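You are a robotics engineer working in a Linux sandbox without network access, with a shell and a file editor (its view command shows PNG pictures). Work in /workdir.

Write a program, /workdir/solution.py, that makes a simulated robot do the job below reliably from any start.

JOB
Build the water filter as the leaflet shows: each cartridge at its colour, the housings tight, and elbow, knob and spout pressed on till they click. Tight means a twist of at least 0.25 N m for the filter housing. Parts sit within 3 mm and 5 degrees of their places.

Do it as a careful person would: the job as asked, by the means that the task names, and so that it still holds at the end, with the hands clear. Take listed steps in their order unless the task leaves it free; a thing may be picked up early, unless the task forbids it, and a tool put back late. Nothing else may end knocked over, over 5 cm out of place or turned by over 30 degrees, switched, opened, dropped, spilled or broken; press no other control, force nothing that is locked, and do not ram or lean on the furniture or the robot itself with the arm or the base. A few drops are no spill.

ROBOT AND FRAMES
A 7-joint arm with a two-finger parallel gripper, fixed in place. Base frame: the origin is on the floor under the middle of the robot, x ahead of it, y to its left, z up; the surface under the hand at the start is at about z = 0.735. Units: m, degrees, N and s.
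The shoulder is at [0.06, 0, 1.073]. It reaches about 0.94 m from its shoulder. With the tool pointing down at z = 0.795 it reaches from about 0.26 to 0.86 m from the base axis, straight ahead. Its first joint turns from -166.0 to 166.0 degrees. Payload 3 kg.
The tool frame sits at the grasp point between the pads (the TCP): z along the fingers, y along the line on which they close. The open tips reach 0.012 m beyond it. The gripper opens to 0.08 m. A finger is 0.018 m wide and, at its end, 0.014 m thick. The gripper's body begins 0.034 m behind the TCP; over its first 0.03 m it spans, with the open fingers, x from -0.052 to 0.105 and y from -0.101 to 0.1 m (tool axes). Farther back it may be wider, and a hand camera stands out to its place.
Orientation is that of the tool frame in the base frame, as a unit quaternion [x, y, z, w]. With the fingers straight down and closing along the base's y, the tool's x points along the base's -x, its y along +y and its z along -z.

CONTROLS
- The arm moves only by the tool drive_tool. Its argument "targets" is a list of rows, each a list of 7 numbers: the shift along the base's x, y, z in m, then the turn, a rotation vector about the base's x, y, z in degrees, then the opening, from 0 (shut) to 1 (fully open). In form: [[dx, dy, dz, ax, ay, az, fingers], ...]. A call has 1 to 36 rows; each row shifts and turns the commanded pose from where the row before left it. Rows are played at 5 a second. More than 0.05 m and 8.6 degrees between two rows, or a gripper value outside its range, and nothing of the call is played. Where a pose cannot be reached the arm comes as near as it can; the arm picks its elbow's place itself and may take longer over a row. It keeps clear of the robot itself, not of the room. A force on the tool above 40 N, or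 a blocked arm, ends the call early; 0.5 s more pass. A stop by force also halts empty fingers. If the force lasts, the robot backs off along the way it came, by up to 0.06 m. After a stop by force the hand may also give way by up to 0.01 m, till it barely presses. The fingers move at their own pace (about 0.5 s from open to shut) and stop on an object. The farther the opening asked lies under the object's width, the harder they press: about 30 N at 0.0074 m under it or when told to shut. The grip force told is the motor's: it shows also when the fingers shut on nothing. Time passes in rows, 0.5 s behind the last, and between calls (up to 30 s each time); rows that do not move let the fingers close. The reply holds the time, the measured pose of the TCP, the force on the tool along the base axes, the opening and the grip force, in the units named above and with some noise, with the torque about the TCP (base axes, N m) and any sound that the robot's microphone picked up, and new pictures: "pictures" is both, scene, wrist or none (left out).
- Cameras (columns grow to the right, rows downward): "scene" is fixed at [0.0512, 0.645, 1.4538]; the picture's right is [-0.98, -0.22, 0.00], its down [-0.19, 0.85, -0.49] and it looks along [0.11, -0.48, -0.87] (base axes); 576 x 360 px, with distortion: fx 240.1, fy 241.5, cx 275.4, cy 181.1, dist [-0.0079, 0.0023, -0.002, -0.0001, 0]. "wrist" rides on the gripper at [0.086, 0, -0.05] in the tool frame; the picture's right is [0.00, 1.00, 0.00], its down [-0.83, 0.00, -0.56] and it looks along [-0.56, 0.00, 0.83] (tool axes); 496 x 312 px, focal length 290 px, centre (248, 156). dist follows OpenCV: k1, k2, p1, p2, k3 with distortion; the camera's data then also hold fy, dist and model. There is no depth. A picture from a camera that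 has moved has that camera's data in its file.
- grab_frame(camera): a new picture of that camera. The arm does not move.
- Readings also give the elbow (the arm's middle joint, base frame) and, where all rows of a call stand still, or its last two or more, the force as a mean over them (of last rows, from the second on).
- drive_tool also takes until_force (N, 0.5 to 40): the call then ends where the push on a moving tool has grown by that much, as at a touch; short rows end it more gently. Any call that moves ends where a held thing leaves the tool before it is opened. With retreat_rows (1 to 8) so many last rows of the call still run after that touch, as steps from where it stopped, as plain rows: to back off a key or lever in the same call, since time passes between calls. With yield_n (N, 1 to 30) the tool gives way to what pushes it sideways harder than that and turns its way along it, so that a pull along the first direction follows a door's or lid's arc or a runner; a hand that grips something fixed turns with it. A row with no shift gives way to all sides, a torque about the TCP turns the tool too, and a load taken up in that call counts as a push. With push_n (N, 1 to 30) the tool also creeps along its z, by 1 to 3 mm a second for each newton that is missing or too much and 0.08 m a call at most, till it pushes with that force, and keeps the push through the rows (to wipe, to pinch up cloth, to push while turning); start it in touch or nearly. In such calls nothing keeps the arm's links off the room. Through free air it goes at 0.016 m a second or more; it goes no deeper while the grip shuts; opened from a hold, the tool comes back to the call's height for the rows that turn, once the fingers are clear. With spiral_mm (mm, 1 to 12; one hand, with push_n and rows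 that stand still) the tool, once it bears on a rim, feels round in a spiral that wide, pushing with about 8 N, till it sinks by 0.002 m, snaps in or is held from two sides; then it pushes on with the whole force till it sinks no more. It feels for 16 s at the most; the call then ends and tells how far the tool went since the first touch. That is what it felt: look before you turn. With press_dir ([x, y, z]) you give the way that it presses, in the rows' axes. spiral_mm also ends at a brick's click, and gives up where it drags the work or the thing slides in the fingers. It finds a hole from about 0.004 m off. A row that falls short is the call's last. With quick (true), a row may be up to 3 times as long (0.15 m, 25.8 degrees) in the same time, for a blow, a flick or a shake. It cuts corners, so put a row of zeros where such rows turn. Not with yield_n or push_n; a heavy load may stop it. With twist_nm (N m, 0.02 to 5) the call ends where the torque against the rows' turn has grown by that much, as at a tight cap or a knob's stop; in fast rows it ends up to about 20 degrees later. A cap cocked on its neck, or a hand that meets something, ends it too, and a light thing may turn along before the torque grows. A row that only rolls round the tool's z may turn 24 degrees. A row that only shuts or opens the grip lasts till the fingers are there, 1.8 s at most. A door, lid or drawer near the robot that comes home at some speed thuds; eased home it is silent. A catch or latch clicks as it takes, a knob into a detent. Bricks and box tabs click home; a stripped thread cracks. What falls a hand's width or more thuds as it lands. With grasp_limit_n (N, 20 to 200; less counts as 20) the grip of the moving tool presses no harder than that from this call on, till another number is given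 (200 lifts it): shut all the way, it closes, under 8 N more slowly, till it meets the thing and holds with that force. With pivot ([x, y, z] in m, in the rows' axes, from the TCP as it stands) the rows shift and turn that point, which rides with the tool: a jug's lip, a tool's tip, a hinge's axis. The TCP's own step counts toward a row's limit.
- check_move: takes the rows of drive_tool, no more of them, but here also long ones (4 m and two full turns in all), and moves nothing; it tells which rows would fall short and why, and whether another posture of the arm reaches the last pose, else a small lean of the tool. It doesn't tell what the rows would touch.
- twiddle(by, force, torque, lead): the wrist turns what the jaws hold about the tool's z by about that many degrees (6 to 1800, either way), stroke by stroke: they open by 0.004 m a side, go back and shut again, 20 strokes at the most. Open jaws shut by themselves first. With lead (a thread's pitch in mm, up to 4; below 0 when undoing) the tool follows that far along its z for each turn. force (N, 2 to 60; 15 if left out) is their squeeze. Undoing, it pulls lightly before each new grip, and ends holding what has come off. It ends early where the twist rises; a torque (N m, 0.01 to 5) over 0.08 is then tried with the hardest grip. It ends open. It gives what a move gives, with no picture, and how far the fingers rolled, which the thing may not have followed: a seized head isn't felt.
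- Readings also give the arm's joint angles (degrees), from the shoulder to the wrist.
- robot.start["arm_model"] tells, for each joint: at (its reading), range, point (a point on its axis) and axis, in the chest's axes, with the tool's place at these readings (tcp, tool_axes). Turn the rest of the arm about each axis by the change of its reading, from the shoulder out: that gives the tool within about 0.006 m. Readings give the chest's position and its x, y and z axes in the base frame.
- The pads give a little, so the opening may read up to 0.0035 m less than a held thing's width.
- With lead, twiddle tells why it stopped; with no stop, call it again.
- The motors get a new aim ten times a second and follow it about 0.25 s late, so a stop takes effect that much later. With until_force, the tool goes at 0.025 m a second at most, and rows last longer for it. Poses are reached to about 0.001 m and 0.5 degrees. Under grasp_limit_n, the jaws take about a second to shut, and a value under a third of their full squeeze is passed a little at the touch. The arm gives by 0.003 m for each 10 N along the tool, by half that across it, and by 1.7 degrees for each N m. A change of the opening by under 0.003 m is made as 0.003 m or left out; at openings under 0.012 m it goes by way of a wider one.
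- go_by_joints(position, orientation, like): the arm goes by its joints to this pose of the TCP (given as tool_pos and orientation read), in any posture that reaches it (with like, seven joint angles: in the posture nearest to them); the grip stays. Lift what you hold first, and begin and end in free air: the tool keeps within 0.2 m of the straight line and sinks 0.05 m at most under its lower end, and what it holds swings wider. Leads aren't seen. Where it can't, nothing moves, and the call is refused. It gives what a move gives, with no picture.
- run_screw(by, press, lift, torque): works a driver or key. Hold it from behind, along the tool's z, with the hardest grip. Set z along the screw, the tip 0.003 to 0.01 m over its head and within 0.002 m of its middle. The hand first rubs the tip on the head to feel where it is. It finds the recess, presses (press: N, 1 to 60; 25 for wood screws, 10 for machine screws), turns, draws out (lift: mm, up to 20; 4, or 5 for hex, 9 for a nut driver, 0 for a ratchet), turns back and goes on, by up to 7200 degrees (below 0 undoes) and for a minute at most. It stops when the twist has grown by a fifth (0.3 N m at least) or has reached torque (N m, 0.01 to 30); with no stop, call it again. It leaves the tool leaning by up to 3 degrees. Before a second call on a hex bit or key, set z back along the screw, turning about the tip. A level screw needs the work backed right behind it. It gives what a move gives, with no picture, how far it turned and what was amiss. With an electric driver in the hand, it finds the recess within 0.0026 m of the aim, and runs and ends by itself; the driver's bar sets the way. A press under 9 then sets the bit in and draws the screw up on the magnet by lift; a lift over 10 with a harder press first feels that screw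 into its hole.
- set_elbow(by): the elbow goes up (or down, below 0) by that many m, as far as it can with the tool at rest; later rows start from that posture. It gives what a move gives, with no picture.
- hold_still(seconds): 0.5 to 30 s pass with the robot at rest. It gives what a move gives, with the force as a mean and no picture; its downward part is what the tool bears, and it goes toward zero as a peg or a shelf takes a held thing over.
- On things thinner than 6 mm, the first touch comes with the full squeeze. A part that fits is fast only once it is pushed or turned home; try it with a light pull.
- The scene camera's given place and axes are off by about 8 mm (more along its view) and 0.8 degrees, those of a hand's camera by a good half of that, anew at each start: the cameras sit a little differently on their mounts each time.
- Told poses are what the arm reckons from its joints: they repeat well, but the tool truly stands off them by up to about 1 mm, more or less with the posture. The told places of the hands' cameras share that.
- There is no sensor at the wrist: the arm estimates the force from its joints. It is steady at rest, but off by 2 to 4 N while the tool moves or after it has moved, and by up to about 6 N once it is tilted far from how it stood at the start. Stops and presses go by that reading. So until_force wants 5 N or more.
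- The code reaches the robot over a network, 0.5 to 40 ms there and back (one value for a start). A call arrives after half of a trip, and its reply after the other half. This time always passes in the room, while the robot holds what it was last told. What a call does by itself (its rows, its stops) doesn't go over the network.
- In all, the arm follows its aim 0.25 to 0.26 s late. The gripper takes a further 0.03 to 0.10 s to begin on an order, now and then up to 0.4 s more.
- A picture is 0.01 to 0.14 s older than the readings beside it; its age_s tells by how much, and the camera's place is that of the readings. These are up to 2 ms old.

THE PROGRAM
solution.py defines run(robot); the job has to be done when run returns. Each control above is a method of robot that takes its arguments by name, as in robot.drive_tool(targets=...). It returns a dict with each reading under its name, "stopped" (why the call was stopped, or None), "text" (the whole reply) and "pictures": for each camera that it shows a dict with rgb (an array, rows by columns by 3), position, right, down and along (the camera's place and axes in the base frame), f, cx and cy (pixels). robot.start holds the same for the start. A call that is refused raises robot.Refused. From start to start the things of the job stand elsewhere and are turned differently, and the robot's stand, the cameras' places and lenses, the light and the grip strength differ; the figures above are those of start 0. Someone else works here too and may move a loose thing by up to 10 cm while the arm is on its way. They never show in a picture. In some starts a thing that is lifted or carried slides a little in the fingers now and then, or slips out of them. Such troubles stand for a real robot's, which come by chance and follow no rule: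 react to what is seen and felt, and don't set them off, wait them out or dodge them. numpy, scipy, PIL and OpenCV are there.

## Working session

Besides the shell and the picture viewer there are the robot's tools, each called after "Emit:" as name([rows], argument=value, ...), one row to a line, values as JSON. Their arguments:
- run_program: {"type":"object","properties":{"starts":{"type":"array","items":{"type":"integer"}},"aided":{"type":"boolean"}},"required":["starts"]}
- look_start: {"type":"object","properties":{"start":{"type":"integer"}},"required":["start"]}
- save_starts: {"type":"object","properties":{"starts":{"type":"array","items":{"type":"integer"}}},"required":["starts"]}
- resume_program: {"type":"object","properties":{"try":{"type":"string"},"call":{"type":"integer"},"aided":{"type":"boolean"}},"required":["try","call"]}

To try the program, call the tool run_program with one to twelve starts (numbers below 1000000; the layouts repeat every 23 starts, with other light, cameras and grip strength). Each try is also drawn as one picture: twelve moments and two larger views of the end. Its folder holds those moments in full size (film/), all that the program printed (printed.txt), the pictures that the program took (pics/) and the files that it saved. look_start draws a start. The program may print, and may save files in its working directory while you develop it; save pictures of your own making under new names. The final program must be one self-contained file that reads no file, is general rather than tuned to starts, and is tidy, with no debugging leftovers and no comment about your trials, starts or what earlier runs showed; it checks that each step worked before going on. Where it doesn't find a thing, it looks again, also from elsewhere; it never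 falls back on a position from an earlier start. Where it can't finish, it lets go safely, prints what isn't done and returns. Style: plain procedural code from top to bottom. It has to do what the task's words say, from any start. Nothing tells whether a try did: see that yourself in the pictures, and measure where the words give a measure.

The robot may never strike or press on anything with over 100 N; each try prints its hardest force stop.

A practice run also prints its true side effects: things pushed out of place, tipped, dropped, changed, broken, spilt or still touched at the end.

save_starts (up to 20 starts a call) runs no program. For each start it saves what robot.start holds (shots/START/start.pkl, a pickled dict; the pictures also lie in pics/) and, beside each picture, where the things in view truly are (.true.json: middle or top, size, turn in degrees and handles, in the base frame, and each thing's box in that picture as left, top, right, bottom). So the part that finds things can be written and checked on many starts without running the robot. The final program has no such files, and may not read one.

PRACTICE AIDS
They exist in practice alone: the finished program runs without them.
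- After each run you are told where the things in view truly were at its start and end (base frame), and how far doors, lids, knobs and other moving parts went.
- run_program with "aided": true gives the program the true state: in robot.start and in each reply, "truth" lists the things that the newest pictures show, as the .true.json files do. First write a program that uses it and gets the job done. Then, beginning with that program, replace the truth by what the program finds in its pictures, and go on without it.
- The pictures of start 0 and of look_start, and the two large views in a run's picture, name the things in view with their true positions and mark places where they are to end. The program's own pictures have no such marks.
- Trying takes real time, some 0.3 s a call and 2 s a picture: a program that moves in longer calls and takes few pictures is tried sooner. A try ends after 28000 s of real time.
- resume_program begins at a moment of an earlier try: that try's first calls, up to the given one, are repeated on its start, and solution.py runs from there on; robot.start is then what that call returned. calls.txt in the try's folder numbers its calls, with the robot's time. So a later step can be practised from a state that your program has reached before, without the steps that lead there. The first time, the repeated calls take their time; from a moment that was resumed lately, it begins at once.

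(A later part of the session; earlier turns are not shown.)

```bash
cd /workdir && cat src/60_finding.py
```

```text
# ---------------------------------------------------------------------------- finding things


def ramp(values, zero, one):
    return np.clip((values - zero) / (one - zero), 0, 1).astype(np.float32)


def measure_light(job, views):
    """Takes the colour of white and the warmth of the wood from the pictures."""
    pixels = np.vstack([view['rgb'][::3, ::3][view['free'][::3, ::3] > 0] for view in views])
    darkest = pixels.min(1)
    white = np.median(pixels[darkest >= np.percentile(darkest, 95)], 0)
    job['balance'] = (white.mean() / white).astype(np.float32)
    pixels = pixels * job['balance'] + 0.03
    warmth = np.log(pixels[:, 0] / pixels[:, 2])
    job['warmth'] = np.median(warmth[warmth > 0.3])


def colour_maps(job, view):
    """For each colour, how well each pixel of a picture matches it."""
    if 'colours' not in view:
        red, green, blue = cv2.split(cv2.GaussianBlur(view['rgb'], (0, 0), 0.7) * job['balance'] + np.float32(0.03))
        warmth, light = np.log(red / blue) / job['warmth'], (red + green + blue) / 3
        yellow = (green - blue) / np.maximum(red - blue, 0.02)
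        neutral = ramp(warmth, 0.5, 0.25) * ramp(warmth, -0.9, -0.55)
        wood = ramp(warmth, 0.15, 0.35)
        slope = np.hypot(*[cv2.Sobel(np.log(light), cv2.CV_32F, k, 1 - k) / 8 for k in (0, 1)])
        busy = ramp(cv2.GaussianBlur(slope, (0, 0), 1.2), 0.025, 0.09)
        pale = ramp(cv2.GaussianBlur(ramp(warmth, 0.6, 0.3), (0, 0), 1), 0, 0.5)
        maps = {
            'white': neutral * ramp(light, 0.35, 0.55), 'grey': neutral * ramp(light, 0.18, 0.3),
            'black': ramp(warmth, 0.7, 0.4) * ramp(warmth, -1.2, -0.8) * ramp(light, 0.38, 0.26),
            'clear': ramp(warmth, 0.5, 0.25), 'blue': ramp(warmth, -0.45, -0.9),
            'orange': ramp(warmth, 1.3, 1.6) * ramp(red - blue, 0.2, 0.35),
            'pine': wood * ramp(yellow, 0.45, 0.53), 'walnut': wood * ramp(yellow, 0.53, 0.45),
            'chrome': busy, 'sheen': busy * (0.6 + 0.4 * pale), 'gleam': busy * (0.2 + 0.8 * pale)}
        view['colours'] = {colour: match.astype(np.float16) for colour, match in maps.items()}
    return view['colours']


def shown_as(colour, pose):
    """Chrome mirrors the room while it stands, and the white ceiling once it lies."""
    return 'gleam' if colour == 'chrome' and pose[2, 2] < 0.9 else colour


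def silhouette(job, view, solid, swell):
    """Mask of the pixels that a solid, taken larger by swell, covers in a picture."""
    camera, mask = camera_of(job, view), np.zeros_like(view['free'])
    half = np.array(solid['half']) + swell
    if len(half) == 3:
        corners = box_points(*[np.linspace(-h, h, 5) for h in half])
    else:
        angle, height = grid(np.radians(np.arange(0, 360, 30)), (-half[1], half[1]))
        corners = np.c_[half[0] * np.cos(angle), half[0] * np.sin(angle), height]
    corners = carry(solid['pose'], corners)
    ahead = (corners - camera[:3, 3]) @ camera[:3, 2] > 5
    if ahead.any():
        paint(mask, project(view, camera, corners[ahead]), 1)
    return mask


def unexplained(job, view, known):
    """Mask of the pixels that neither the fingers nor the known things account for."""
    mask = view['free'].copy()
    for solid in solids_of([thing for thing in known if thing['kind'] != 'board']):
        plain = solid['colour'] in ('white', 'black', 'blue', 'orange', 'pine')
        mask *= 1 - silhouette(job, view, solid, 3) * (colour_maps(job, view)[solid['colour']] if plain else 1)
    return mask


def belief(job, views, masks, colour, points):
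    """How far the pictures agree that there is this colour at the points."""
    total, seen = 0.1, 0.5
    for view, mask in zip(views, masks):
        pair = sample(cv2.merge([colour_maps(job, view)[colour] * mask, mask]), project(view, camera_of(job, view), points))
        total, seen = total + pair[..., 0], seen + pair[..., 1]
    return total / seen


def skin(piece, swell):
    """Points on the walls of a piece that is taken larger or smaller by swell."""
    if len(piece['half']) == 3:
        x, y, z = piece['half']
        points = box_points(np.linspace(-1, 1, 9) * (x + swell), np.linspace(-1, 1, 7) * (y + swell), (-1, 0, 1))
        return carry(piece['pose'], points[points[:, 2] == 0] + UP * z / 2)
    radius, half = piece['half']
    if piece['bore'] > 0.7 * radius and half < 5:
        rings = [(radius + swell, 0), (piece['bore'] - swell, 0)] if swell > 0 else [((radius + piece['bore']) / 2, 0)]
    else:
        ends = max(half + min(swell, 0), 0)
        rings = [(max(radius + swell, 0), z) for z in np.linspace(-ends, ends, int(half / 12) + 2)]
        rings += [(radius / 2, side * (half + swell)) for side in (-1, 1) if swell > 0]
    angle = np.linspace(0, 2 * np.pi, 4 + 2 * int(radius / 6), endpoint=False)
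    return carry(piece['pose'], np.vstack([np.c_[r * np.cos(angle), r * np.sin(angle), z + 0 * angle] for r, z in rings]))


def probes(thing, margin):
    """For each telling colour of a thing: points that should show it, and points around it that should not."""
    shape, found = thing['shape'], []
    for colour in ('white', 'blue') if thing['kind'] == 'base' else dict.fromkeys(piece['colour'] for piece in shape):
        pieces = [piece for piece in shape if piece['colour'] == colour]
        inner = np.vstack([skin(piece, -0.7 * margin) for piece in pieces])
        outer = np.vstack([skin(piece, margin) for piece in pieces])
        outer = outer[gaps(outer, shape if colour == 'clear' else pieces) > 0.8 * margin]
        found.append((colour, inner, outer, 1.0 if len(inner) > 25 or len(shape) == 1 else 0.4))
    return found


def likeness(job, views, masks, thing, poses, margin, quick=False):
    """How much the pictures look as if a thing had each of the poses, from zero to one."""
    scores, weights = [], []
    for colour, inner, outer, weight in probes(thing, margin):
        colour = shown_as(colour, poses[0])
        if quick:
            inner, outer = inner[::len(inner) // 5 + 1], outer[::len(outer) // 5 + 1]
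        scores.append(belief(job, views, masks, colour, carry(poses, inner)).mean(1) -
                      0.7 * belief(job, views, masks, colour, carry(poses, outer)).mean(1))
        weights.append(weight)
    return np.average(scores, 0, weights)


def ground_height(job, places):
    """Height of what a thing at each of the places would rest on."""
    height = np.full(len(places), TABLE)
    for thing in job['things']:
        if thing['kind'] in ('board', 'rest', 'base', 'stand'):
            slab = solids_of([thing])[0]
            local = (places[:, :2] - slab['pose'][:2, 3]) @ slab['pose'][:2, :2]
            over = (np.abs(local) < slab['half'][:2]).all(1)
            height[over] = np.maximum(height[over], slab['pose'][2, 3] + slab['half'][2])
    return height


def points_on(kind):
    return np.vstack([skin(piece, 0) for piece in SHAPES[kind]])


def on_ground(kind, poses):
    """Poses of a part, moved up or down till it just touches level ground at the origin."""
    return shift(z=-carry(poses, points_on(kind))[..., 2].min(-1)) @ poses


def tipped(kind, tilt, spins=(0,)):
    """Poses of a part that is spun about its axis and tipped over in any direction, with its middle over the origin."""
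    yaw, spin = grid(np.arange(0, 360, 10 if len(spins) == 1 else 20), spins)
    return on_ground(kind, turn(z=yaw) @ turn(y=tilt) @ turn(z=spin) @ shift(z=-LENGTHS[kind] / 2))


def resting_ways(kind):
    """The ways in which a thing can rest, likeliest first, each as poses on level ground around the origin."""
    yaws = turn(z=np.arange(0, 360, 10))
    if kind not in LENGTHS:
        return [turn(z=np.arange(0, 360, 4))]
    if kind == 'seal':
        leaning = yaws[::2, None] @ turn(y=[-12, -21, -35, -50, -65, -80]) @ shift(SHAPES[kind][0]['half'][0])
        return [shift(z=[0]), shift(z=[BOSS_TOP - SLAB]), leaning.reshape(-1, 4, 4)]
    if kind == 'spout':
        return [tipped(kind, FLAT_TILTS[kind], [spin]) for spin in (2.3, 177.7)]
    lying, upturned = tipped(kind, 90), yaws @ shift(z=LENGTHS[kind]) @ turn(x=180)
    if kind == 'elbow':
        return [yaws, tipped(kind, 90, [-100]), tipped(kind, 90, [100]), lying, tipped(kind, 54, [180]), upturned]
    return [yaws[:1], lying[:18] if kind in CARTRIDGES else lying] + [upturned[:1]] * (kind == 'knob')


def propped_ways(kind):
    """Further ways, in which a part that has fallen may lean on something."""
    if kind not in LENGTHS or kind in ('seal', 'spout'):
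        return []
    tilts = (30, 55, 75) if kind in CARTRIDGES else (30, 55, 75, 88, 102, 125, 150)
    return [tipped(kind, tilt, np.arange(0, 360, 36) if kind == 'elbow' else [0]) for tilt in tilts]


def upright(thing):
    return abs(thing['pose'][2, 2]) > np.cos(np.radians(2))


def rests_level(thing):
    """Whether a thing is taken to rest flat on the ground, so that only its place and heading have to be found."""
    flat = abs(angle_between(thing['pose'][:3, 2], UP) - FLAT_TILTS.get(thing['kind'], np.inf)) < 0.1
    return flat or upright(thing) and thing['kind'] != 'spout'


def refit(job, views, thing, windows=(4, 3, 2, 1.5)):
    """Fits a thing's pose to the pictures and tells how well its outline matches."""
    level = rests_level(thing)
    height = 0.3 if thing['kind'] in LENGTHS else 0.01
    edges = fit(job, views, [thing], [4, 4, height, 0.01, 0.01, 5] if level else [4, 4, 4, 4, 4, 6], windows)[0]
    if not level:
        ground = ground_height(job, carry(thing['pose'], skin(thing['shape'][0], 0))).min()
        thing['pose'] = shift(z=np.clip(ground - heights_of(thing)[0], 0, 1.5)) @ thing['pose']
    return edges


def polish(thing, merit, spread, frame, count=150):
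    """Tries ever smaller changes of a thing's pose, along the axes of a frame, and keeps those of most merit."""
    random = np.random.default_rng(0)
    for scale in (1, 0.7, 0.5, 0.3, 0.15):
        changes = np.vstack([np.zeros(6), scale * random.normal(size=(count, 6)) * spread])
        poses = frame @ shift(*changes[:, :3].T) @ turn(*changes[:, 3:].T) @ inverse(frame) @ thing['pose']
        thing['pose'] = poses[np.argmax(merit(poses))]


def edge_merit(job, views, thing):
    """A measure, for poses near a held thing's own, of how much of its outline lies on edges in all the pictures."""
    view, camera = views[-1], camera_of(job, views[-1])
    points, runs = visible_outline(thing, [], view, camera)
    normals = unit(project(view, camera, points + 0.1 * runs) - project(view, camera, points))[:, ::-1] * [1, -1]
    points = carry(inverse(thing['pose']), points)
    smooth = [cv2.GaussianBlur(other['rgb'], (0, 0), 1.5) for other in views]
    slopes = [[cv2.Sobel(rgb, cv2.CV_32F, 1 - k, k) / 8 * view['free'][..., None] for k in (0, 1)] for rgb in smooth]

    def merit(poses):
        pixels = project(view, camera, carry(poses, points))
        across = [sum(sample(slope[k], pixels) * normals[:, k, None] for k in (0, 1)) for slope in slopes]
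        return np.tanh(np.linalg.norm(across, axis=-1).min(0) / 0.05).sum(1) / max(len(points), 20)
    return merit


def promising(job, views, masks, kind, ways, places):
    """Those of the places at which the pictures show a thing's colour."""
    if kind == 'board':
        return places
    core = [(0, 0, CORE_HEIGHTS.get(kind, 16))]
    if kind == 'seal' and len(ways) == 1:
        core = carry(ways[0], skin(SHAPES[kind][0], -5))
    elif kind != 'seal' and ways[0, 2, 2] < 0.99:
        core = carry(ways[0], [UP * LENGTHS[kind] / 2])
    colour = shown_as(SHAPES[kind][kind == 'housing']['colour'], ways[0])
    hint = in_batches(lambda some: belief(job, views, masks, colour, some[:, None] + core).mean(1), places, 20000)
    return places[np.argsort(-hint)[:np.clip(np.sum(hint > 0.5), 1000 if kind == 'base' else 50, 1500)]]


def settle(job, views, masks, model, poses, margin):
    """The thing like a model that matches the pictures best, from the best of some poses on, with its score."""
    merit = partial(likeness, job, views, masks, model, margin=margin)
    thing = dict(model, pose=poses[np.argmax(merit(poses))])
    spread = [margin / 2, margin / 2, 0, 0, 0, 3] if rests_level(thing) else [2, 2, 2, 3, 3, 4]
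    polish(thing, merit, spread, shift(*middle_of(thing)))
    edges = refit(job, views, thing, (margin, 0.7 * margin, 3, 2, 1.5))
    return dict(thing, score=edges * merit(thing['pose'][None])[0])


def best_of(job, views, masks, model, ways, places, margin):
    """The thing like a model that matches the pictures best, of those that rest in these ways at these places."""
    poses = (shift(*promising(job, views, masks, model['kind'], ways, places).T)[:, None] @ ways).reshape(-1, 4, 4)
    scores = in_batches(partial(likeness, job, views, masks, model, margin=margin, quick=True), poses, 20000)
    return settle(job, views, masks, model, poses[np.argsort(-scores)[:800]], margin)


def trace_spout(job, views, masks, model, centre):
    """A few guesses at the spout near a place, leaning in any way: straight runs of chrome with the bend at an end."""
    def best(sets, count):
        scores = in_batches(lambda some: belief(job, views, masks, 'sheen', some).mean(1), sets, 10000)
        return np.argsort(-scores)[:count]
    span, solids = np.arange(-140, 141, 4), [TABLE_TOP] + solids_of(job['things'])
    points = np.stack(grid(centre[0] + span, centre[1] + span, np.arange(TABLE + 4, BOARD + 130, 4)), 1)
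    points = points[best(points[:, None], 20000)]
    points = points[np.argsort(gaps(points, solids) < 2, kind='stable')[:6000]]
    starts, ends = np.random.default_rng(0).choice(points, (2, 200000))
    ways = unit(ends - starts)
    runs = best(starts[:, None] + np.arange(0, 121, 12)[:, None] * ways[:, None], 100)
    swings = unit(np.cross(UP, ways[runs])) * angle_between(UP, ways[runs])[:, None]
    axes = shift(*(starts + 60 * ways)[runs].T) @ turn(*swings.T)
    placings = turn(x=[0, 180])[:, None, None] @ shift(z=np.arange(-110, -40, 6))[:, None] @ SPINS
    poses = (axes[:, None] @ placings.reshape(-1, 4, 4)).reshape(-1, 4, 4)
    line = [(0, 0, z) for z in range(5, 130, 15)] + [on_bend(angle) for angle in range(0, 211, 15)]
    poses = poses[best(carry(poses, line), 8000)]
    poses, guesses = poses[gaps(carry(poses, line), solids).min(1) > -2], []
    while len(poses) and len(guesses) < 3:
        alike = separation(poses, poses[0]) < 50
        guesses.append(settle(job, views, masks, model, poses[alike][:400], 5))
        poses = poses[~alike]
    return guesses


def search(job, views, model, centre, radius, shunned=()):
    """The likeliest thing like a model within a radius that isn't known yet or at a shunned place, with a score up to one."""
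    kind, masks = model['kind'], [unexplained(job, view, things_but(job, job['held'])) for view in views]
    margin = {'board': 14, 'base': 10}.get(kind, 5)
    span = np.arange(-radius, radius, 0.8 * margin)
    places = np.stack(grid(centre[0] + span, centre[1] + span, [0]), 1)
    places = places[(np.hypot(*(places - centre)[:, :2].T) < radius) & (np.hypot(*(places - SHOULDER)[:, :2].T) < 1100)]
    for place in shunned:
        places = places[np.hypot(*(places - place)[:, :2].T) > 30]
    places[:, 2] = BOARD if kind in ('board', 'base') else ground_height(job, places)
    if kind == 'stand' and (places[:, 2] > TABLE).any():
        places = places[places[:, 2] > TABLE]
    found, propped = [best_of(job, views, masks, model, ways, places, margin) for ways in resting_ways(kind)], []
    if kind == 'spout':
        places = (centre, middle_of(max(found, key=lambda thing: thing['score'])))
        propped = [guess for place in places for guess in trace_spout(job, views, masks, model, place)]
    elif max(thing['score'] for thing in found) < GOOD_SCORE:
        places = np.vstack([places, places[places[:, 2] > BOARD] * [1, 1, 0] + BOARD * UP])
        propped = [best_of(job, views, masks, model, ways, places, margin) for ways in propped_ways(kind)]
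    found += [dict(thing, score=thing['score'] - 0.03) for thing in propped]
    return max(found, key=lambda thing: thing['score'] + 0.03 * (thing is found[0]))


def search_spout(job, views, stand):
    """The spout as it sits on its stand."""
    thing, masks = new_thing('spout'), [unexplained(job, view, things_but(job, stand)) for view in views]
    merit = partial(likeness, job, views, masks, thing, margin=6)
    yaw, lean = grid(np.arange(0, 360, 4), (0, 3, 6))
    poses = stand['pose'] @ shift(z=13.5) @ turn(z=yaw) @ turn(x=lean)
    thing['pose'] = poses[np.argmax(merit(poses))]
    polish(thing, merit, [0.3, 0.3, 0, 1.2, 1.2, 3], stand['pose'] @ shift(z=22))
    edges = fit(job, views, [thing], [0.5, 0.5, 0.8, 2, 2, 3], (4, 3, 2, 1.5))[0]
    return dict(thing, score=edges * merit(thing['pose'][None])[0])
```

```bash
cd /workdir && cat src/65_looking.py src/70_planning.py
```

```text
# ---------------------------------------------------------------------------- looking

GOOD_SCORE = 0.27
SURVEY_VIEWS = ((-330, -60, -45, 60, 400), (-330, -60, 45, 60, 400), (-100, -80, 90, 70, 380), (-60, -60, 0, 80, 350),
                (0, -40, -60, 55, 330), (100, -80, -75, 70, 380), (340, -80, -45, 60, 400), (340, -80, 45, 60, 400),
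                (100, -60, 30, 45, 380))


def take_picture(job):
    pause(job, pictures='wrist')
    return read_picture(job['reply'])


def past_held(job, view):
    """A picture with the held part blanked out."""
    masks = [1 - silhouette(job, view, solid, 4) for solid in solids_of([job['held']] if job['held'] else [])]
    return dict(view, free=np.prod([view['free']] + masks, 0))


def viewpoints(target, distance):
    """Tool poses within easy reach that aim the camera at a target, with the yaw, pitch and distance of each."""
    yaw, pitch, scale = grid(np.arange(-90, 181, 15), np.arange(35, 91, 5), (0.85, 1, 1.15, 1.3))
    tools = turn(z=heading(target - SHOULDER) + yaw) @ turn(y=pitch - CAMERA_PITCH) @ DOWN
    cameras = tools @ CAMERA_MOUNT
    tools[:, :3, 3] = target - distance * scale[:, None] * cameras[:, :3, 2] - cameras[:, :3, 3]
    easy = strain(tools) < 0.8
    return tools[easy], yaw[easy], pitch[easy], scale[easy]


def look_from_above(job, target, yaw, pitch, distance):
    """A list with one picture of a place, taken from well above everything; empty if the arm can't get there."""
    straighten_arm(job)
    tools, yaws, pitches, scales = viewpoints(target, distance)
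    costs = np.abs(yaws - yaw) / 30 + np.abs(pitches - pitch) / 15 + 3 * np.abs(scales - 1)
    for tool in [tools[k] for k in np.argsort(costs) if tools[k, 2, 3] > 970][:2]:
        if travel(job, tool):
            return [past_held(job, take_picture(job))]
    return []


def observe(job, thing, distance, count, target=None):
    """Pictures of a thing, or of one place on it, from several sides on which nothing hides it."""
    straighten_arm(job)
    target = middle_of(thing) if target is None else target
    tools, _, pitches, scales = viewpoints(target, distance)
    if len(tools):
        free = clearance(tools, obstacles(job), hand_points(job)) > 30
        tools, pitches, scales = tools[free], pitches[free], scales[free]
    eyes = (tools @ CAMERA_MOUNT)[:, :3, 3]
    marks = target + np.array([(0, 0, 0), (12, 0, 5), (-12, 0, 5), (0, 12, 5), (0, -12, 5)])
    rays = marks[:, None] + np.linspace(0.06, 0.8, 16)[:, None] * (eyes[:, None] - marks)[:, :, None]
    costs = 5 * (gaps(rays, obstacles(job, thing)).min(2) < 2).mean(1) + np.abs(pitches - 50) / 40 + 2 * scales + strain(tools)
    views = []
    for _ in range(count + 2):
        if len(views) < count and len(tools):
            here = tool_pose(job)
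            best = np.argmin(costs + np.abs(posture(tools)['roll'] - posture(here)['roll']) / 200)
            costs += 3 * ramp(angle_between(eyes - target, eyes[best] - target), 60, 0)
            if travel(job, tools[best]):
                views.append(past_held(job, take_picture(job)))
    return views


def first_of(job, kind):
    return next(thing for thing in job['things'] if thing['kind'] == kind)


def facing_away(pose):
    """A pose, turned round if need be so that its y leads away from the robot."""
    return pose @ turn(z=180) if carry(inverse(pose), SHOULDER)[1] > 0 else pose


def survey(job):
    """Finds the base, sets the camera's place on the hand right by it, and then finds everything else."""
    for bearings in ((-40, 10, 60), (35, -15, -65)):
        targets = [carry(shift(SHOULDER[0]) @ turn(z=bearing), (680, 0, TABLE)) for bearing in bearings]
        views = [view for target in targets for view in look_from_above(job, target, 0, 60, 580)]
        if not views:
            continue
        measure_light(job, views)
        base = search(job, views, new_thing('base'), np.array([500, 100, 0]), 700)
        for x, y, *view in SURVEY_VIEWS:
            views += look_from_above(job, carry(facing_away(base['pose']), (x, y, 0)), *view)
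        measure_light(job, views)
        base = search(job, views, base, base['pose'][:3, 3], 130)
        fingers = dict(views[0], rgb=np.median([view['rgb'] for view in views], 0).astype(np.float32))
        if fit(job, views, [base], [10, 10, 5, 0.02, 0.02, 3], (12, 9, 7, 5, 3, 2, 1.5), fingers=fingers)[0] > 0.5:
            break
        job['mount'] = CAMERA_MOUNT
    else:
        return False
    job.update(base=base, things=[base], survey=views)
    board = search(job, views, new_thing('board'), base['pose'][:3, 3], 130)
    board['pose'] = facing_away(board['pose'])
    job['things'] += [board, new_thing('leaflet', board['pose'])]
    for kind in ('stand', 'rest', *['seal'] * 3, *['housing'] * 3, 'carbon', 'mineral', 'sediment', 'knob', 'elbow'):
        job['things'].append(search(job, views, new_thing(kind), base['pose'][:3, 3], 620))
    job['things'].append(search_spout(job, views, first_of(job, 'stand')))
    sharp = [thing for thing in job['things'] if thing['kind'] in ('seal', 'knob', *CARTRIDGES)
             and upright(thing) and thing['score'] > GOOD_SCORE]
    fit(job, views, [base] + sharp, [4, 4, 0.3, 0.01, 0.01, 3], (3, 2, 1.5), fingers=fingers)
    for thing in job['things']:
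        if thing['kind'] in LENGTHS and thing['score'] < 0.2:
            locate(job, thing)
    return True


def rate(job, views, thing):
    """How well a thing, where it is thought to be, matches the pictures."""
    masks = [unexplained(job, view, things_but(job, thing, job['held'])) for view in views]
    edges = fit(job, views, [thing], [0.01] * 6, (1.5,))[0]
    return edges * likeness(job, views, masks, thing, thing['pose'][None], 5)[0]


def try_pose(job, views, thing, pose, windows=(6, 4, 3, 2, 1.5)):
    """A copy of a thing, fitted to the pictures from a pose on, with its score."""
    trial = dict(thing, pose=pose)
    edges = refit(job, views, trial, windows)
    return dict(trial, score=rate(job, views, trial) + 0.15 * ramp(edges, 0.65, 0.8))


def hole_shown(job, views, face):
    """How plainly pictures show a dark hole in the middle of the face under a pose; below zero if they show none."""
    rings, total = carry(face, np.multiply.outer((1.5, 8), SPINS[::4, :3, 0])), 0.0
    for view in views:
        camera = camera_of(job, view)
        inner, outer = sample(view['rgb'], project(view, camera, rings)).mean((1, 2)) + 0.02
        facing = unit(face[:3, 3] - camera[:3, 3]) @ face[:3, 2]
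        total += ramp(facing, 0.15, 0.5) * np.clip(np.log(outer / inner) - 0.15, -0.15, 0.3)
    return total


def right_way_round(job, views, knob):
    """A knob's pose, or the reverse one, whichever has the hole at its foot; its outline is the same in both."""
    reverse = knob['pose'] @ shift(z=17) @ turn(x=180)
    foot, top = [hole_shown(job, views, face) for face in (knob['pose'], reverse)]
    print('   hole', round(float(foot), 2), round(float(top), 2), knob['pose'][:3, 2])  # DEBUG
    return reverse if top > foot else knob['pose']


def likeliest(job, views, thing, centre, radius, shunned=()):
    """A copy of a thing with the pose, within a radius or at its last place, that matches new pictures best."""
    if not views:
        return dict(thing, score=0.0)
    others = dict(job, things=things_but(job, thing))
    options = [search(others, views, thing, centre, radius, shunned)]
    if thing['kind'] == 'base':
        reverse = angle_between(options[0]['pose'][:3, 0], thing['pose'][:3, 0]) > 90
        options = [try_pose(others, views, thing, options[0]['pose'] @ turn(z=180 * reverse), (12, 9, 6, 4, 3, 2, 1.5))]
    if not shunned:
        options.append(try_pose(others, views, thing, thing['pose']))
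    if thing['kind'] == 'spout':
        options.append(search_spout(others, views, first_of(job, 'stand')))
    best = max(options, key=lambda option: option['score'])
    print('   likeliest', thing['kind'], radius, [round(float(o['score']), 2) for o in options], 'at', middle_of(best).round(), 'moved', middle_of(best) - middle_of(thing))  # DEBUG
    return dict(best, pose=right_way_round(job, views, best)) if thing['kind'] == 'knob' else best


def look_around(job, place, sweep):
    """Pictures from above: of the surroundings of a place in the first sweep, of the whole table in the later ones."""
    if sweep == 0:
        spots = [(np.r_[place[:2], BOARD], yaw, 65, 430) for yaw in (-60, 0, 60)]
    else:
        frame, side = facing_away(job['base']['pose']), (1, -1)[sweep % 2 == 0]
        spots = [(carry(frame, (x, y + 35 * side - 35, 0)), side * yaw, pitch, far + 60) for x, y, yaw, pitch, far in SURVEY_VIEWS]
    return [view for spot in spots for view in look_from_above(job, *spot)]


def locate(job, thing):
    """Looks closely at a thing and tells whether it is found.

    Where it isn't, the search widens, and each new guess gets a close look; the best of these gets a second one in the end.
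    """
    kind, last, rejected = thing['kind'], middle_of(thing), []
    distance = {'housing': 270, 'spout': 300, 'base': 380, **dict.fromkeys(CARTRIDGES, 250)}.get(kind, 200)
    supports = [first_of(job, name) for held, name in (('seal', 'rest'), ('spout', 'stand')) if held == kind]
    for _ in range(8):
        before, sweep = middle_of(thing), len(rejected)
        views = observe(job, thing, distance, 3 + sweep // 2)
        seen = likeliest(job, views, thing, before, 60)
        if seen['score'] > GOOD_SCORE * (0.55 if sweep == 4 else 0.6 if kind in ('spout', 'base') else 1):
            thing.update(pose=seen['pose'], score=seen['score'])
            for support in supports:
                refit(job, views, support)
            if np.linalg.norm(middle_of(thing) - before) < 45:
                return True
            continue
        rejected.append(seen)
        if sweep >= 3:
            thing['pose'] = max(rejected, key=lambda guess: guess['score'])['pose']
            if sweep == 4:
                break
            continue
        views = look_around(job, last, sweep)
        for support in supports:
            moved = likeliest(job, views, support, middle_of(support), 130)
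            support['pose'] = moved['pose'] if moved['score'] > GOOD_SCORE else support['pose']
        centre, radius = ((last, 220), (last, 450), (middle_of(job['base']), 700))[sweep]
        thing['pose'] = likeliest(job, views, thing, centre, radius, [middle_of(guess) for guess in rejected if sweep])['pose']
    return False

# ---------------------------------------------------------------------------- planning

KEYED = ('elbow', 'spout')
WALL = 7.5
HAND_ROOM = 120.0


def holds(places, yaws, tilts, width, backs=(0,), cost=0.0, steepest=-1, frame=np.eye(4)):
    """Ways to hold a part; those that lean no more than steepest will do for fitting it."""
    return [{'pose': shift(*place) @ frame @ turn(z=yaw) @ turn(y=tilt) @ DOWN @ shift(z=-back), 'width': width,
             'cost': cost + back / 10, 'final': abs(tilt) <= steepest}
            for place in places for yaw in yaws for tilt in tilts for back in backs]


def ways_to_hold(kind):
    near, far = range(-25, 26, 5), [tilt for tilt in range(-140, 141, 10) if abs(tilt) > 25]
    if kind == 'seal':
        return (holds([(0, 24.5, 3)], (0, 180), range(-40, 41, 5), WALL, (6, 8, 10), steepest=40) +
                holds([(0, 0, 3)], [0], range(-80, 81, 5), 55, (2, 5, 8, 10), steepest=40))
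    if kind in CARTRIDGES:
        return (holds([(0, 0, 79)], [0], [*near, *far], 33.4, (0, 4), steepest=40) +
                holds([(0, 0, 64), (0, 0, 49), (0, 0, 18)], [0], far, 33.4, (0, 4), cost=0.2) +
                holds([(0, 0, 88)], [0], [tilt for tilt in range(-145, 146, 5) if abs(tilt) > 35], 33.4, (4, 8), cost=3) +
                holds([(0, 0, 49)], [0], (-100, -90, -80, 80, 90, 100), 33.4, (7, 9), cost=4))
    if kind == 'housing':
        return (holds([(0, 0, 103)], [0], near, 52, steepest=25) +
                holds([(0, 0, 92), (0, 0, 33)], [0], far, 52, (0, 5), cost=0.6) +
                holds([(0, 0, 11)], [0], [tilt for tilt in far if abs(tilt) > 90], 57, (0, 5), cost=1) +
                holds([(0, 0, 75), (0, 0, 58)], [0], far, 52, (0, 5)))
    if kind == 'knob':
        return (holds([(0, 0, 14.5), (0, 0, 16.5)], [0], range(-40, 41, 5), 26.4, steepest=30) +
                holds([(0, 0, 4), (0, 0, 10), (0, 0, 16)], [0], (-150, *far, 150), 26.4, (0, 5), cost=1))
    if kind == 'elbow':
        yaws = [side + yaw for side in (0, 180) for yaw in range(-30, 31, 10)]
        tilts = [side * tilt for side in (-1, 1) for tilt in range(30, 127, 6)]
        lengthwise = [hold for skew in (-13, -7, 0, 7, 13) for hold in holds(
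            [carry(turn(z=skew), (-5.5, 0, 23.6))], (skew - 90, skew + 90), tilts, 37.5, [6], cost=0.5 + abs(skew) / 50)]
        return (holds([(0, 0, 24.5)], yaws, range(-55, 56, 5), 26, steepest=55) + lengthwise +
                holds([(0, 0, 22)], (0, 180), (-66, -60, 60, 66), 26, [5], cost=0.5) +
                holds([(0, 0, 5)], range(0, 360, 20), (-140, -130, 130, 140), 26, [4], cost=1) +
                holds([(0, 0, 15.5)], (0, 180), range(0, 360, 15), 31, [5], cost=0.5, frame=turn(x=90)))
    flat = [side * tilt for side in (-1, 1) for tilt in range(50, 131, 10)]
    return (holds([on_bend(70), on_bend(90)], (-90, 90), range(-35, 36, 5), 10, [-3], steepest=35) +
            holds([(0, 0, 55), (0, 0, 80), (0, 0, 105)], (0, 180), flat, 10, (6, 8, 10, 12), cost=3) +
            holds([(0, 0, 16)], (-20, 0, 20, 160, 180, 200), flat[::2], 25, (2, 5, 9), cost=3) +
            [hold for angle in (30, 70, 110, 150, 180)
             for hold in holds([on_bend(angle)], (0, 180), flat[::2], 10, (8, 10, 12), cost=4, frame=turn(x=angle))])


def grips_for(kind):
    """The ways to hold a part in which the hand doesn't foul it; one for fitting also has to show its foot."""
    grips, shape = [], SHAPES[kind]
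    for grip in ways_to_hold(kind):
        pads = np.stack(grid((-9, -4, 0, 4, 9), np.array([-1, 1]) * (grip['width'] / 2 + 2), range(-20, 13, 4)), 1)
        palm, fingers = [gaps(carry(grip['pose'], points), shape).min() for points in (BODY_POINTS, pads)]
        camera = grip['pose'] @ CAMERA_MOUNT
        foot = (shape[0]['half'][0] + 1) * unit(camera[:3, 3] * [1, 1, 0])
        shown = angle_between(foot - camera[:3, 3], camera[:3, 2]) < 25.5 and not hidden(camera[:3, 3], foot[None], shape, 0)[0]
        blind = not shown and (kind == 'spout' or kind == 'housing' and camera[2, 3] > 140)
        if palm > 4.5 and (fingers > 0.1 or grip['width'] == WALL):
            grips.append(dict(grip, final=grip['final'] and (shown or kind in (*KEYED, 'seal')),
                              cost=grip['cost'] + 2.5 * blind))
    return {key: np.array([grip[key] for grip in grips]) for key in grips[0]}


def raised(tools, distance):
    """Tool poses drawn back as nearly upward as the part between the fingers allows."""
    closing = tools[..., :3, 1]
    return shift(*(distance * unit(UP - closing[..., 2:] * closing)).T) @ tools


def on_peg(kind, pose):
    """Whether a part is the spout and stands up, as it does only on a peg."""
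    return kind == 'spout' and pose[2, 2] > 0.9


def in_the_way(job, part):
    """What the hand has to miss when it grips a part; lying parts count as thinner, since they roll aside."""
    rolling = [thing for thing in things_but(job, part) if thing['kind'] in LENGTHS and abs(thing['pose'][2, 2]) < 0.3]
    thinner = [dict(solid, half=(solid['half'][0] - 2.5, solid['half'][1])) for solid in solids_of(rolling)]
    return obstacles(job, part, *rolling) + thinner


def efforts(tools, widths, solids, lift):
    """How awkward it is to grip or let go at each tool pose and to rise from it; infinite where it can't be done."""
    shape, widths = tools.shape[:-2], np.broadcast_to(widths, tools.shape[:-2]).ravel()
    tools = tools.reshape(-1, 4, 4)
    tilt, slope = angle_between(tools[:, :3, 2], -UP), np.abs(tools[:, 2, 1])
    load = np.maximum(strain(tools), strain(shift(z=lift) @ tools))
    costs = np.full(len(tools), np.inf)
    for width in np.unique(widths):
        chosen = np.flatnonzero((widths == width) & (load < 0.95) & (tilt < 95) & (slope < 0.5))
        tips = np.vstack([finger_points(width + 7), finger_points(width)])
        if len(chosen):
            fingers = clearance(tools[chosen], solids, tips)
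            chosen, fingers = chosen[fingers > 0.7], fingers[fingers > 0.7]
        if len(chosen):
            body = np.min([clearance(raised(tools[chosen], d), solids, BODY_POINTS) for d in (0, 35, 75)], 0)
            costs[chosen] = np.where(body > 3.5, 1.5 * ramp(body, 14, 3) + ramp(fingers, 5, 0), np.inf)
    costs += 2 * load ** 2 + (tilt / 60) ** 2 + 4 * slope + np.abs(posture(tools)['roll']) / 400
    return costs.reshape(shape)


def repeats(part, tools, within=12):
    """A cost for each tool pose that has been tried on a part in vain."""
    flat = tools.reshape(-1, 4, 4)
    return sum(2.5 * (separation(flat, miss) < within).reshape(tools.shape[:-2]) for miss in part['misses'])


def alike_poses(kind, pose):
    """All the poses in which a part would look the same."""
    if kind in KEYED:
        return pose[None]
    if abs(pose[2, 2]) < 0.998:
        pose = pose @ turn(z=heading(pose[2, :3]))
    poses = pose @ SPINS
    return np.vstack([poses, poses @ shift(z=LENGTHS[kind]) @ turn(x=180)]) if kind in (*CARTRIDGES, 'seal') else poses


def free_spots(job, part):
    """Level, open places on the board or the table before it, the handiest first."""
    spots = carry(first_of(job, 'board')['pose'], np.stack(grid(np.arange(-400, 401, 40), np.arange(-290, 100, 30), [0]), 1))
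    around = spots[:, None] + 65 * SPINS[::4, :3, 0]
    heights = ground_height(job, around.reshape(-1, 3)).reshape(len(spots), -1)
    spots[:, 2], around[..., 2] = heights[:, 0], heights
    masks = [view['free'] for view in job['survey']]
    wood = belief(job, job['survey'], masks, 'pine', around).min(1)
    room = gaps(spots, solids_of(things_but(job, part, first_of(job, 'board'))))
    usable = (np.ptp(heights, axis=1) < 1) & (room > 70) & ((heights[:, 0] > TABLE) | (wood > 0.35))
    ways = [np.linalg.norm(spots - place, axis=1) for place in (middle_of(part), middle_of(job['base']))]
    costs = np.abs(np.hypot(*(spots - SHOULDER)[:, :2].T) - 520) - 2 * np.minimum(room, 170) + 0.25 * sum(ways)
    chosen = []
    for spot in spots[usable][np.argsort(costs[usable])]:
        if all(np.linalg.norm(spot - other) > 130 for other in chosen):
            chosen.append(spot)
    return chosen[:3]


def stops_for(job, part):
    """Lots of poses in which a part can be put down, the best lot first; alike poses share a row."""
    kind, beside = part['kind'], solids_of(things_but(job, part, first_of(job, 'board')))
    pegs = [first_of(job, 'stand')['pose'] @ shift(z=13), job['base']['pose'] @ shift(157, 24, SLAB + 3)] * (kind == 'spout')
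    lots = [(peg @ SPINS)[gaps(carry(peg @ SPINS, NOZZLE), beside) > 35, None] for peg in pegs]
    for spot in free_spots(job, part):
        ways = [shift(*spot) @ way for way in resting_ways(kind)]
        if kind == 'spout':
            lying = np.vstack(ways)[::3]
            lots += [lying[gaps(carry(lying, points_on(kind)), beside).min(1) > 15, None]]
        elif kind == 'elbow':
            lots += [ways[0][::2, None], np.vstack(ways[1:3])[::3, None], ways[3][::3, None]]
        else:
            lots += [(ways[0] @ SPINS)[None]] + [way[::2, None] @ turn(z=[0, 180]) for way in ways[1:2] * (kind != 'seal')]
    return [lot for lot in lots if len(lot)]


def with_leans(kind, stops):
    """Adds to each row of stops the leaning poses from which a squat part, once let go, falls into that stop."""
    if kind not in ('knob', 'elbow'):
        return stops
    angle, middle = 30 if kind == 'knob' and stops[0, 0, 2, 2] > 0.9 else 16, shift(z=LENGTHS[kind] / 2)
    axes = np.eye(3)[[k for k in range(kind == 'knob', 2) if abs(stops[0, 0, 2, k]) < 0.5]]
    leans = middle @ turn(*angle * np.vstack([axes, -axes]).T) @ inverse(middle)
    ground = carry(stops[0, 0], points_on(kind))[:, 2].min()
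    return np.hstack([stops, *[shift(z=ground) @ on_ground(kind, stops @ lean) for lean in leans]])


def plan_move(job, part, seat, lift):
    """The best way to bring a part to its seat, or else to a stop from which it can be taken further; or None.

    A free seal would be squashed by a grip across it, so it is first taken by its wall and hung round its post.
    """
    kind, solids = part['kind'], in_the_way(job, part)
    grips, poses, seats = grips_for(kind), alike_poses(kind, part['pose']), alike_poses(kind, seat)[:len(SPINS)]
    tools, widths, final = poses[:, None] @ grips['pose'], grips['width'], grips['final']
    picking = efforts(tools, widths, solids, 40) + grips['cost'] + repeats(part, tools)
    hung = kind == 'seal' and np.linalg.norm((middle_of(part) - seat[:3, 3])[:2]) < 21
    if kind == 'seal':
        final = final & ((widths == WALL) != hung)
        seats = seats if hung else seats @ shift(0, 10, 11)
    if not np.isfinite(picking).any():
        return None
    placing = np.full((len(seats), len(final)), np.inf)
    placing[:, final] = efforts(seats[:, None] @ grips['pose'][final], widths[final], solids, lift)
    ahead, goals, direct, tables = placing.min(0), seats[placing.argmin(0)], final & (widths != WALL), []
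    for stops in [] if hung else stops_for(job, part):
        if (picking + ahead).min() < 6 + 5 * len(tables):
            break
        releases = with_leans(kind, stops)
        table = efforts(releases[:, :, None] @ grips['pose'], widths, solids, 40)
        if on_peg(kind, stops[0, 0]):
            table[..., ~final & (grips['pose'][:, 2, 3] > 120)] = np.inf
        tables.append((releases, stops.shape[1], table))
        for releases, settled, table in tables * 3:
            onward = (table[:, :settled] + grips['cost'] + ahead).min((1, 2), keepdims=True)
            through = (table + onward + 2 + (np.arange(table.shape[1]) >= settled)[:, None]).reshape(-1, len(final))
            better = through.min(0) < ahead
            ahead[better], direct[better] = through.min(0)[better], False
            goals[better] = releases.reshape(-1, 4, 4)[through.argmin(0)[better]]
    spin, index = np.unravel_index(np.argmin(picking + ahead), picking.shape)
    plan = {'cost': picking[spin, index] + ahead[index], 'part': part, 'pose': poses[spin], 'tool': tools[spin, index],
            'width': widths[index], 'goal': goals[index], 'direct': direct[index], 'rough': False}
    return plan if np.isfinite(plan['cost']) else None


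def plan_fetch(job, part):
    """A plan to take a hemmed-in part to a free place, in whatever way the fingers fit round it; or None."""
    middle, low = middle_of(part), heights_of(part)[0]
    spots = [spot for spot in free_spots(job, part) if np.linalg.norm(spot - middle) > 70]
    yaws, tilts, backs = grid(np.arange(0, 360, 10), np.arange(-45, 46, 15), (0, 6, 10))
    spans = (carry(part['pose'], points_on(part['kind'])) - middle) @ turn(z=yaws)[:, :3, 1].T
    tools = shift(*middle) @ turn(z=yaws) @ shift(y=(spans.min(0) + spans.max(0)) / 2) @ turn(y=tilts) @ DOWN @ shift(z=-backs)
    widths, solids = 2 * np.ceil(np.ptp(spans, axis=0) / 2), in_the_way(job, part)
    costs = efforts(tools, widths, solids, 40) + widths / 10 + backs / 10 + repeats(part, tools)
    fitting = np.flatnonzero(np.isfinite(costs) & (widths < 68) & (gaps(carry(tools, BODY_POINTS), solids_of([part])).min(1) > 4))
    if not len(fitting) or not spots:
        return None
    moves = np.vstack([shift(*spot) @ SPINS[::4] @ shift(*-middle[:2], -low) for spot in spots[:2]])
    costs = costs[fitting] + efforts(moves[:, None] @ tools[fitting], widths[fitting], solids, 40)
    move, index = np.unravel_index(np.argmin(costs), costs.shape)
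    plan = {'cost': costs[move, index], 'part': part, 'pose': part['pose'], 'tool': tools[fitting[index]],
            'width': widths[fitting[index]], 'goal': moves[move] @ part['pose'], 'direct': False, 'rough': True}
    return plan if np.isfinite(plan['cost']) else None


def nozzle_room(poses, seat):
    """How far the nozzle of a spout is from the axis of a seat."""
    return np.linalg.norm((carry(poses, NOZZLE) - seat[:3, 3])[..., :2], axis=-1)


def plan_swivel(job, spout, seat):
    """A plan to turn the spout on its stand till its nozzle leaves the hand room over a seat; or None."""
    grips, peg, angles = grips_for('spout'), shift(*spout['pose'][:3, 3]), np.arange(-120, 121)
    poses = peg @ turn(z=angles) @ inverse(peg) @ spout['pose']
    tools = poses[::10, None] @ grips['pose']
    costs = efforts(tools, grips['width'], in_the_way(job, spout), 40) + repeats(spout, tools)
    rooms, plans = nozzle_room(poses, seat), []
    for last in 10 * np.flatnonzero(rooms[::10] > HAND_ROOM + 10):
        way = np.linspace(len(angles) // 2, last, len(angles)).astype(int)
        totals = costs[np.unique(way // 10)].max(0) + grips['cost'] + abs(angles[last]) / 100 - min(rooms[last], 160) / 30
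        path = poses[way] @ grips['pose'][np.argmin(totals)]
        plans.append({'cost': totals.min(), 'part': spout, 'pose': spout['pose'], 'tool': path[0], 'path': path,
                      'width': grips['width'][0], 'rough': False})
    return min((plan for plan in plans if np.isfinite(plan['cost'])), key=lambda plan: plan['cost'], default=None)


def plan_push(job, part):
    """Two tool poses between which the shut fingers can push a hemmed-in part towards more room; or None."""
    body = carry(part['pose'], points_on(part['kind']))
    low, top = heights_of(part)
    beside = solids_of(things_but(job, part, first_of(job, 'board')))
    yaws, tilts = grid((0, 90, 180, 270), (-40, -20, 0, 20, 40))
    starts, ends, costs = [], [], []
    for spin in SPINS[::2]:
        way = spin[:3, 0]
        for level, length in zip(*grid((low - 1, (low + top) / 2, top - 10), (40, 80))):
            rooms = gaps(body + np.linspace(0, length, 6)[:, None, None] * way, beside).min(1)
            touched = body[body[:, 2] > level]
            middle = touched.mean(0)
            reaches = np.linalg.norm(middle + np.outer((0, length), way) - SHOULDER, axis=1)
            if rooms.min() > min(rooms[0], 0) - 1 and reaches[1] < max(reaches[0] - 10, 850):
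                tips = middle + way * (((touched - middle) @ way).min() - 20) + UP * (level - middle[2])
                tools = shift(*tips) @ spin @ turn(z=yaws) @ turn(y=tilts) @ DOWN @ shift(z=-12)
                starts += list(tools)
                ends += list(shift(*way * (length + 10)) @ tools)
                costs += [length / 40 - min(rooms[-1], 45) / 8] * len(tools)
    if not costs:
        return None
    starts, ends = np.array(starts), np.array(ends)
    middles = shift(*((ends - starts)[:, :3, 3] / 2).T) @ starts
    costs = costs + efforts(np.array([starts, middles, ends]), 0, obstacles(job, part), 40).max(0) + repeats(part, starts, 40)
    best = np.argmin(costs)
    return (starts[best], ends[best]) if np.isfinite(costs[best]) else None
```

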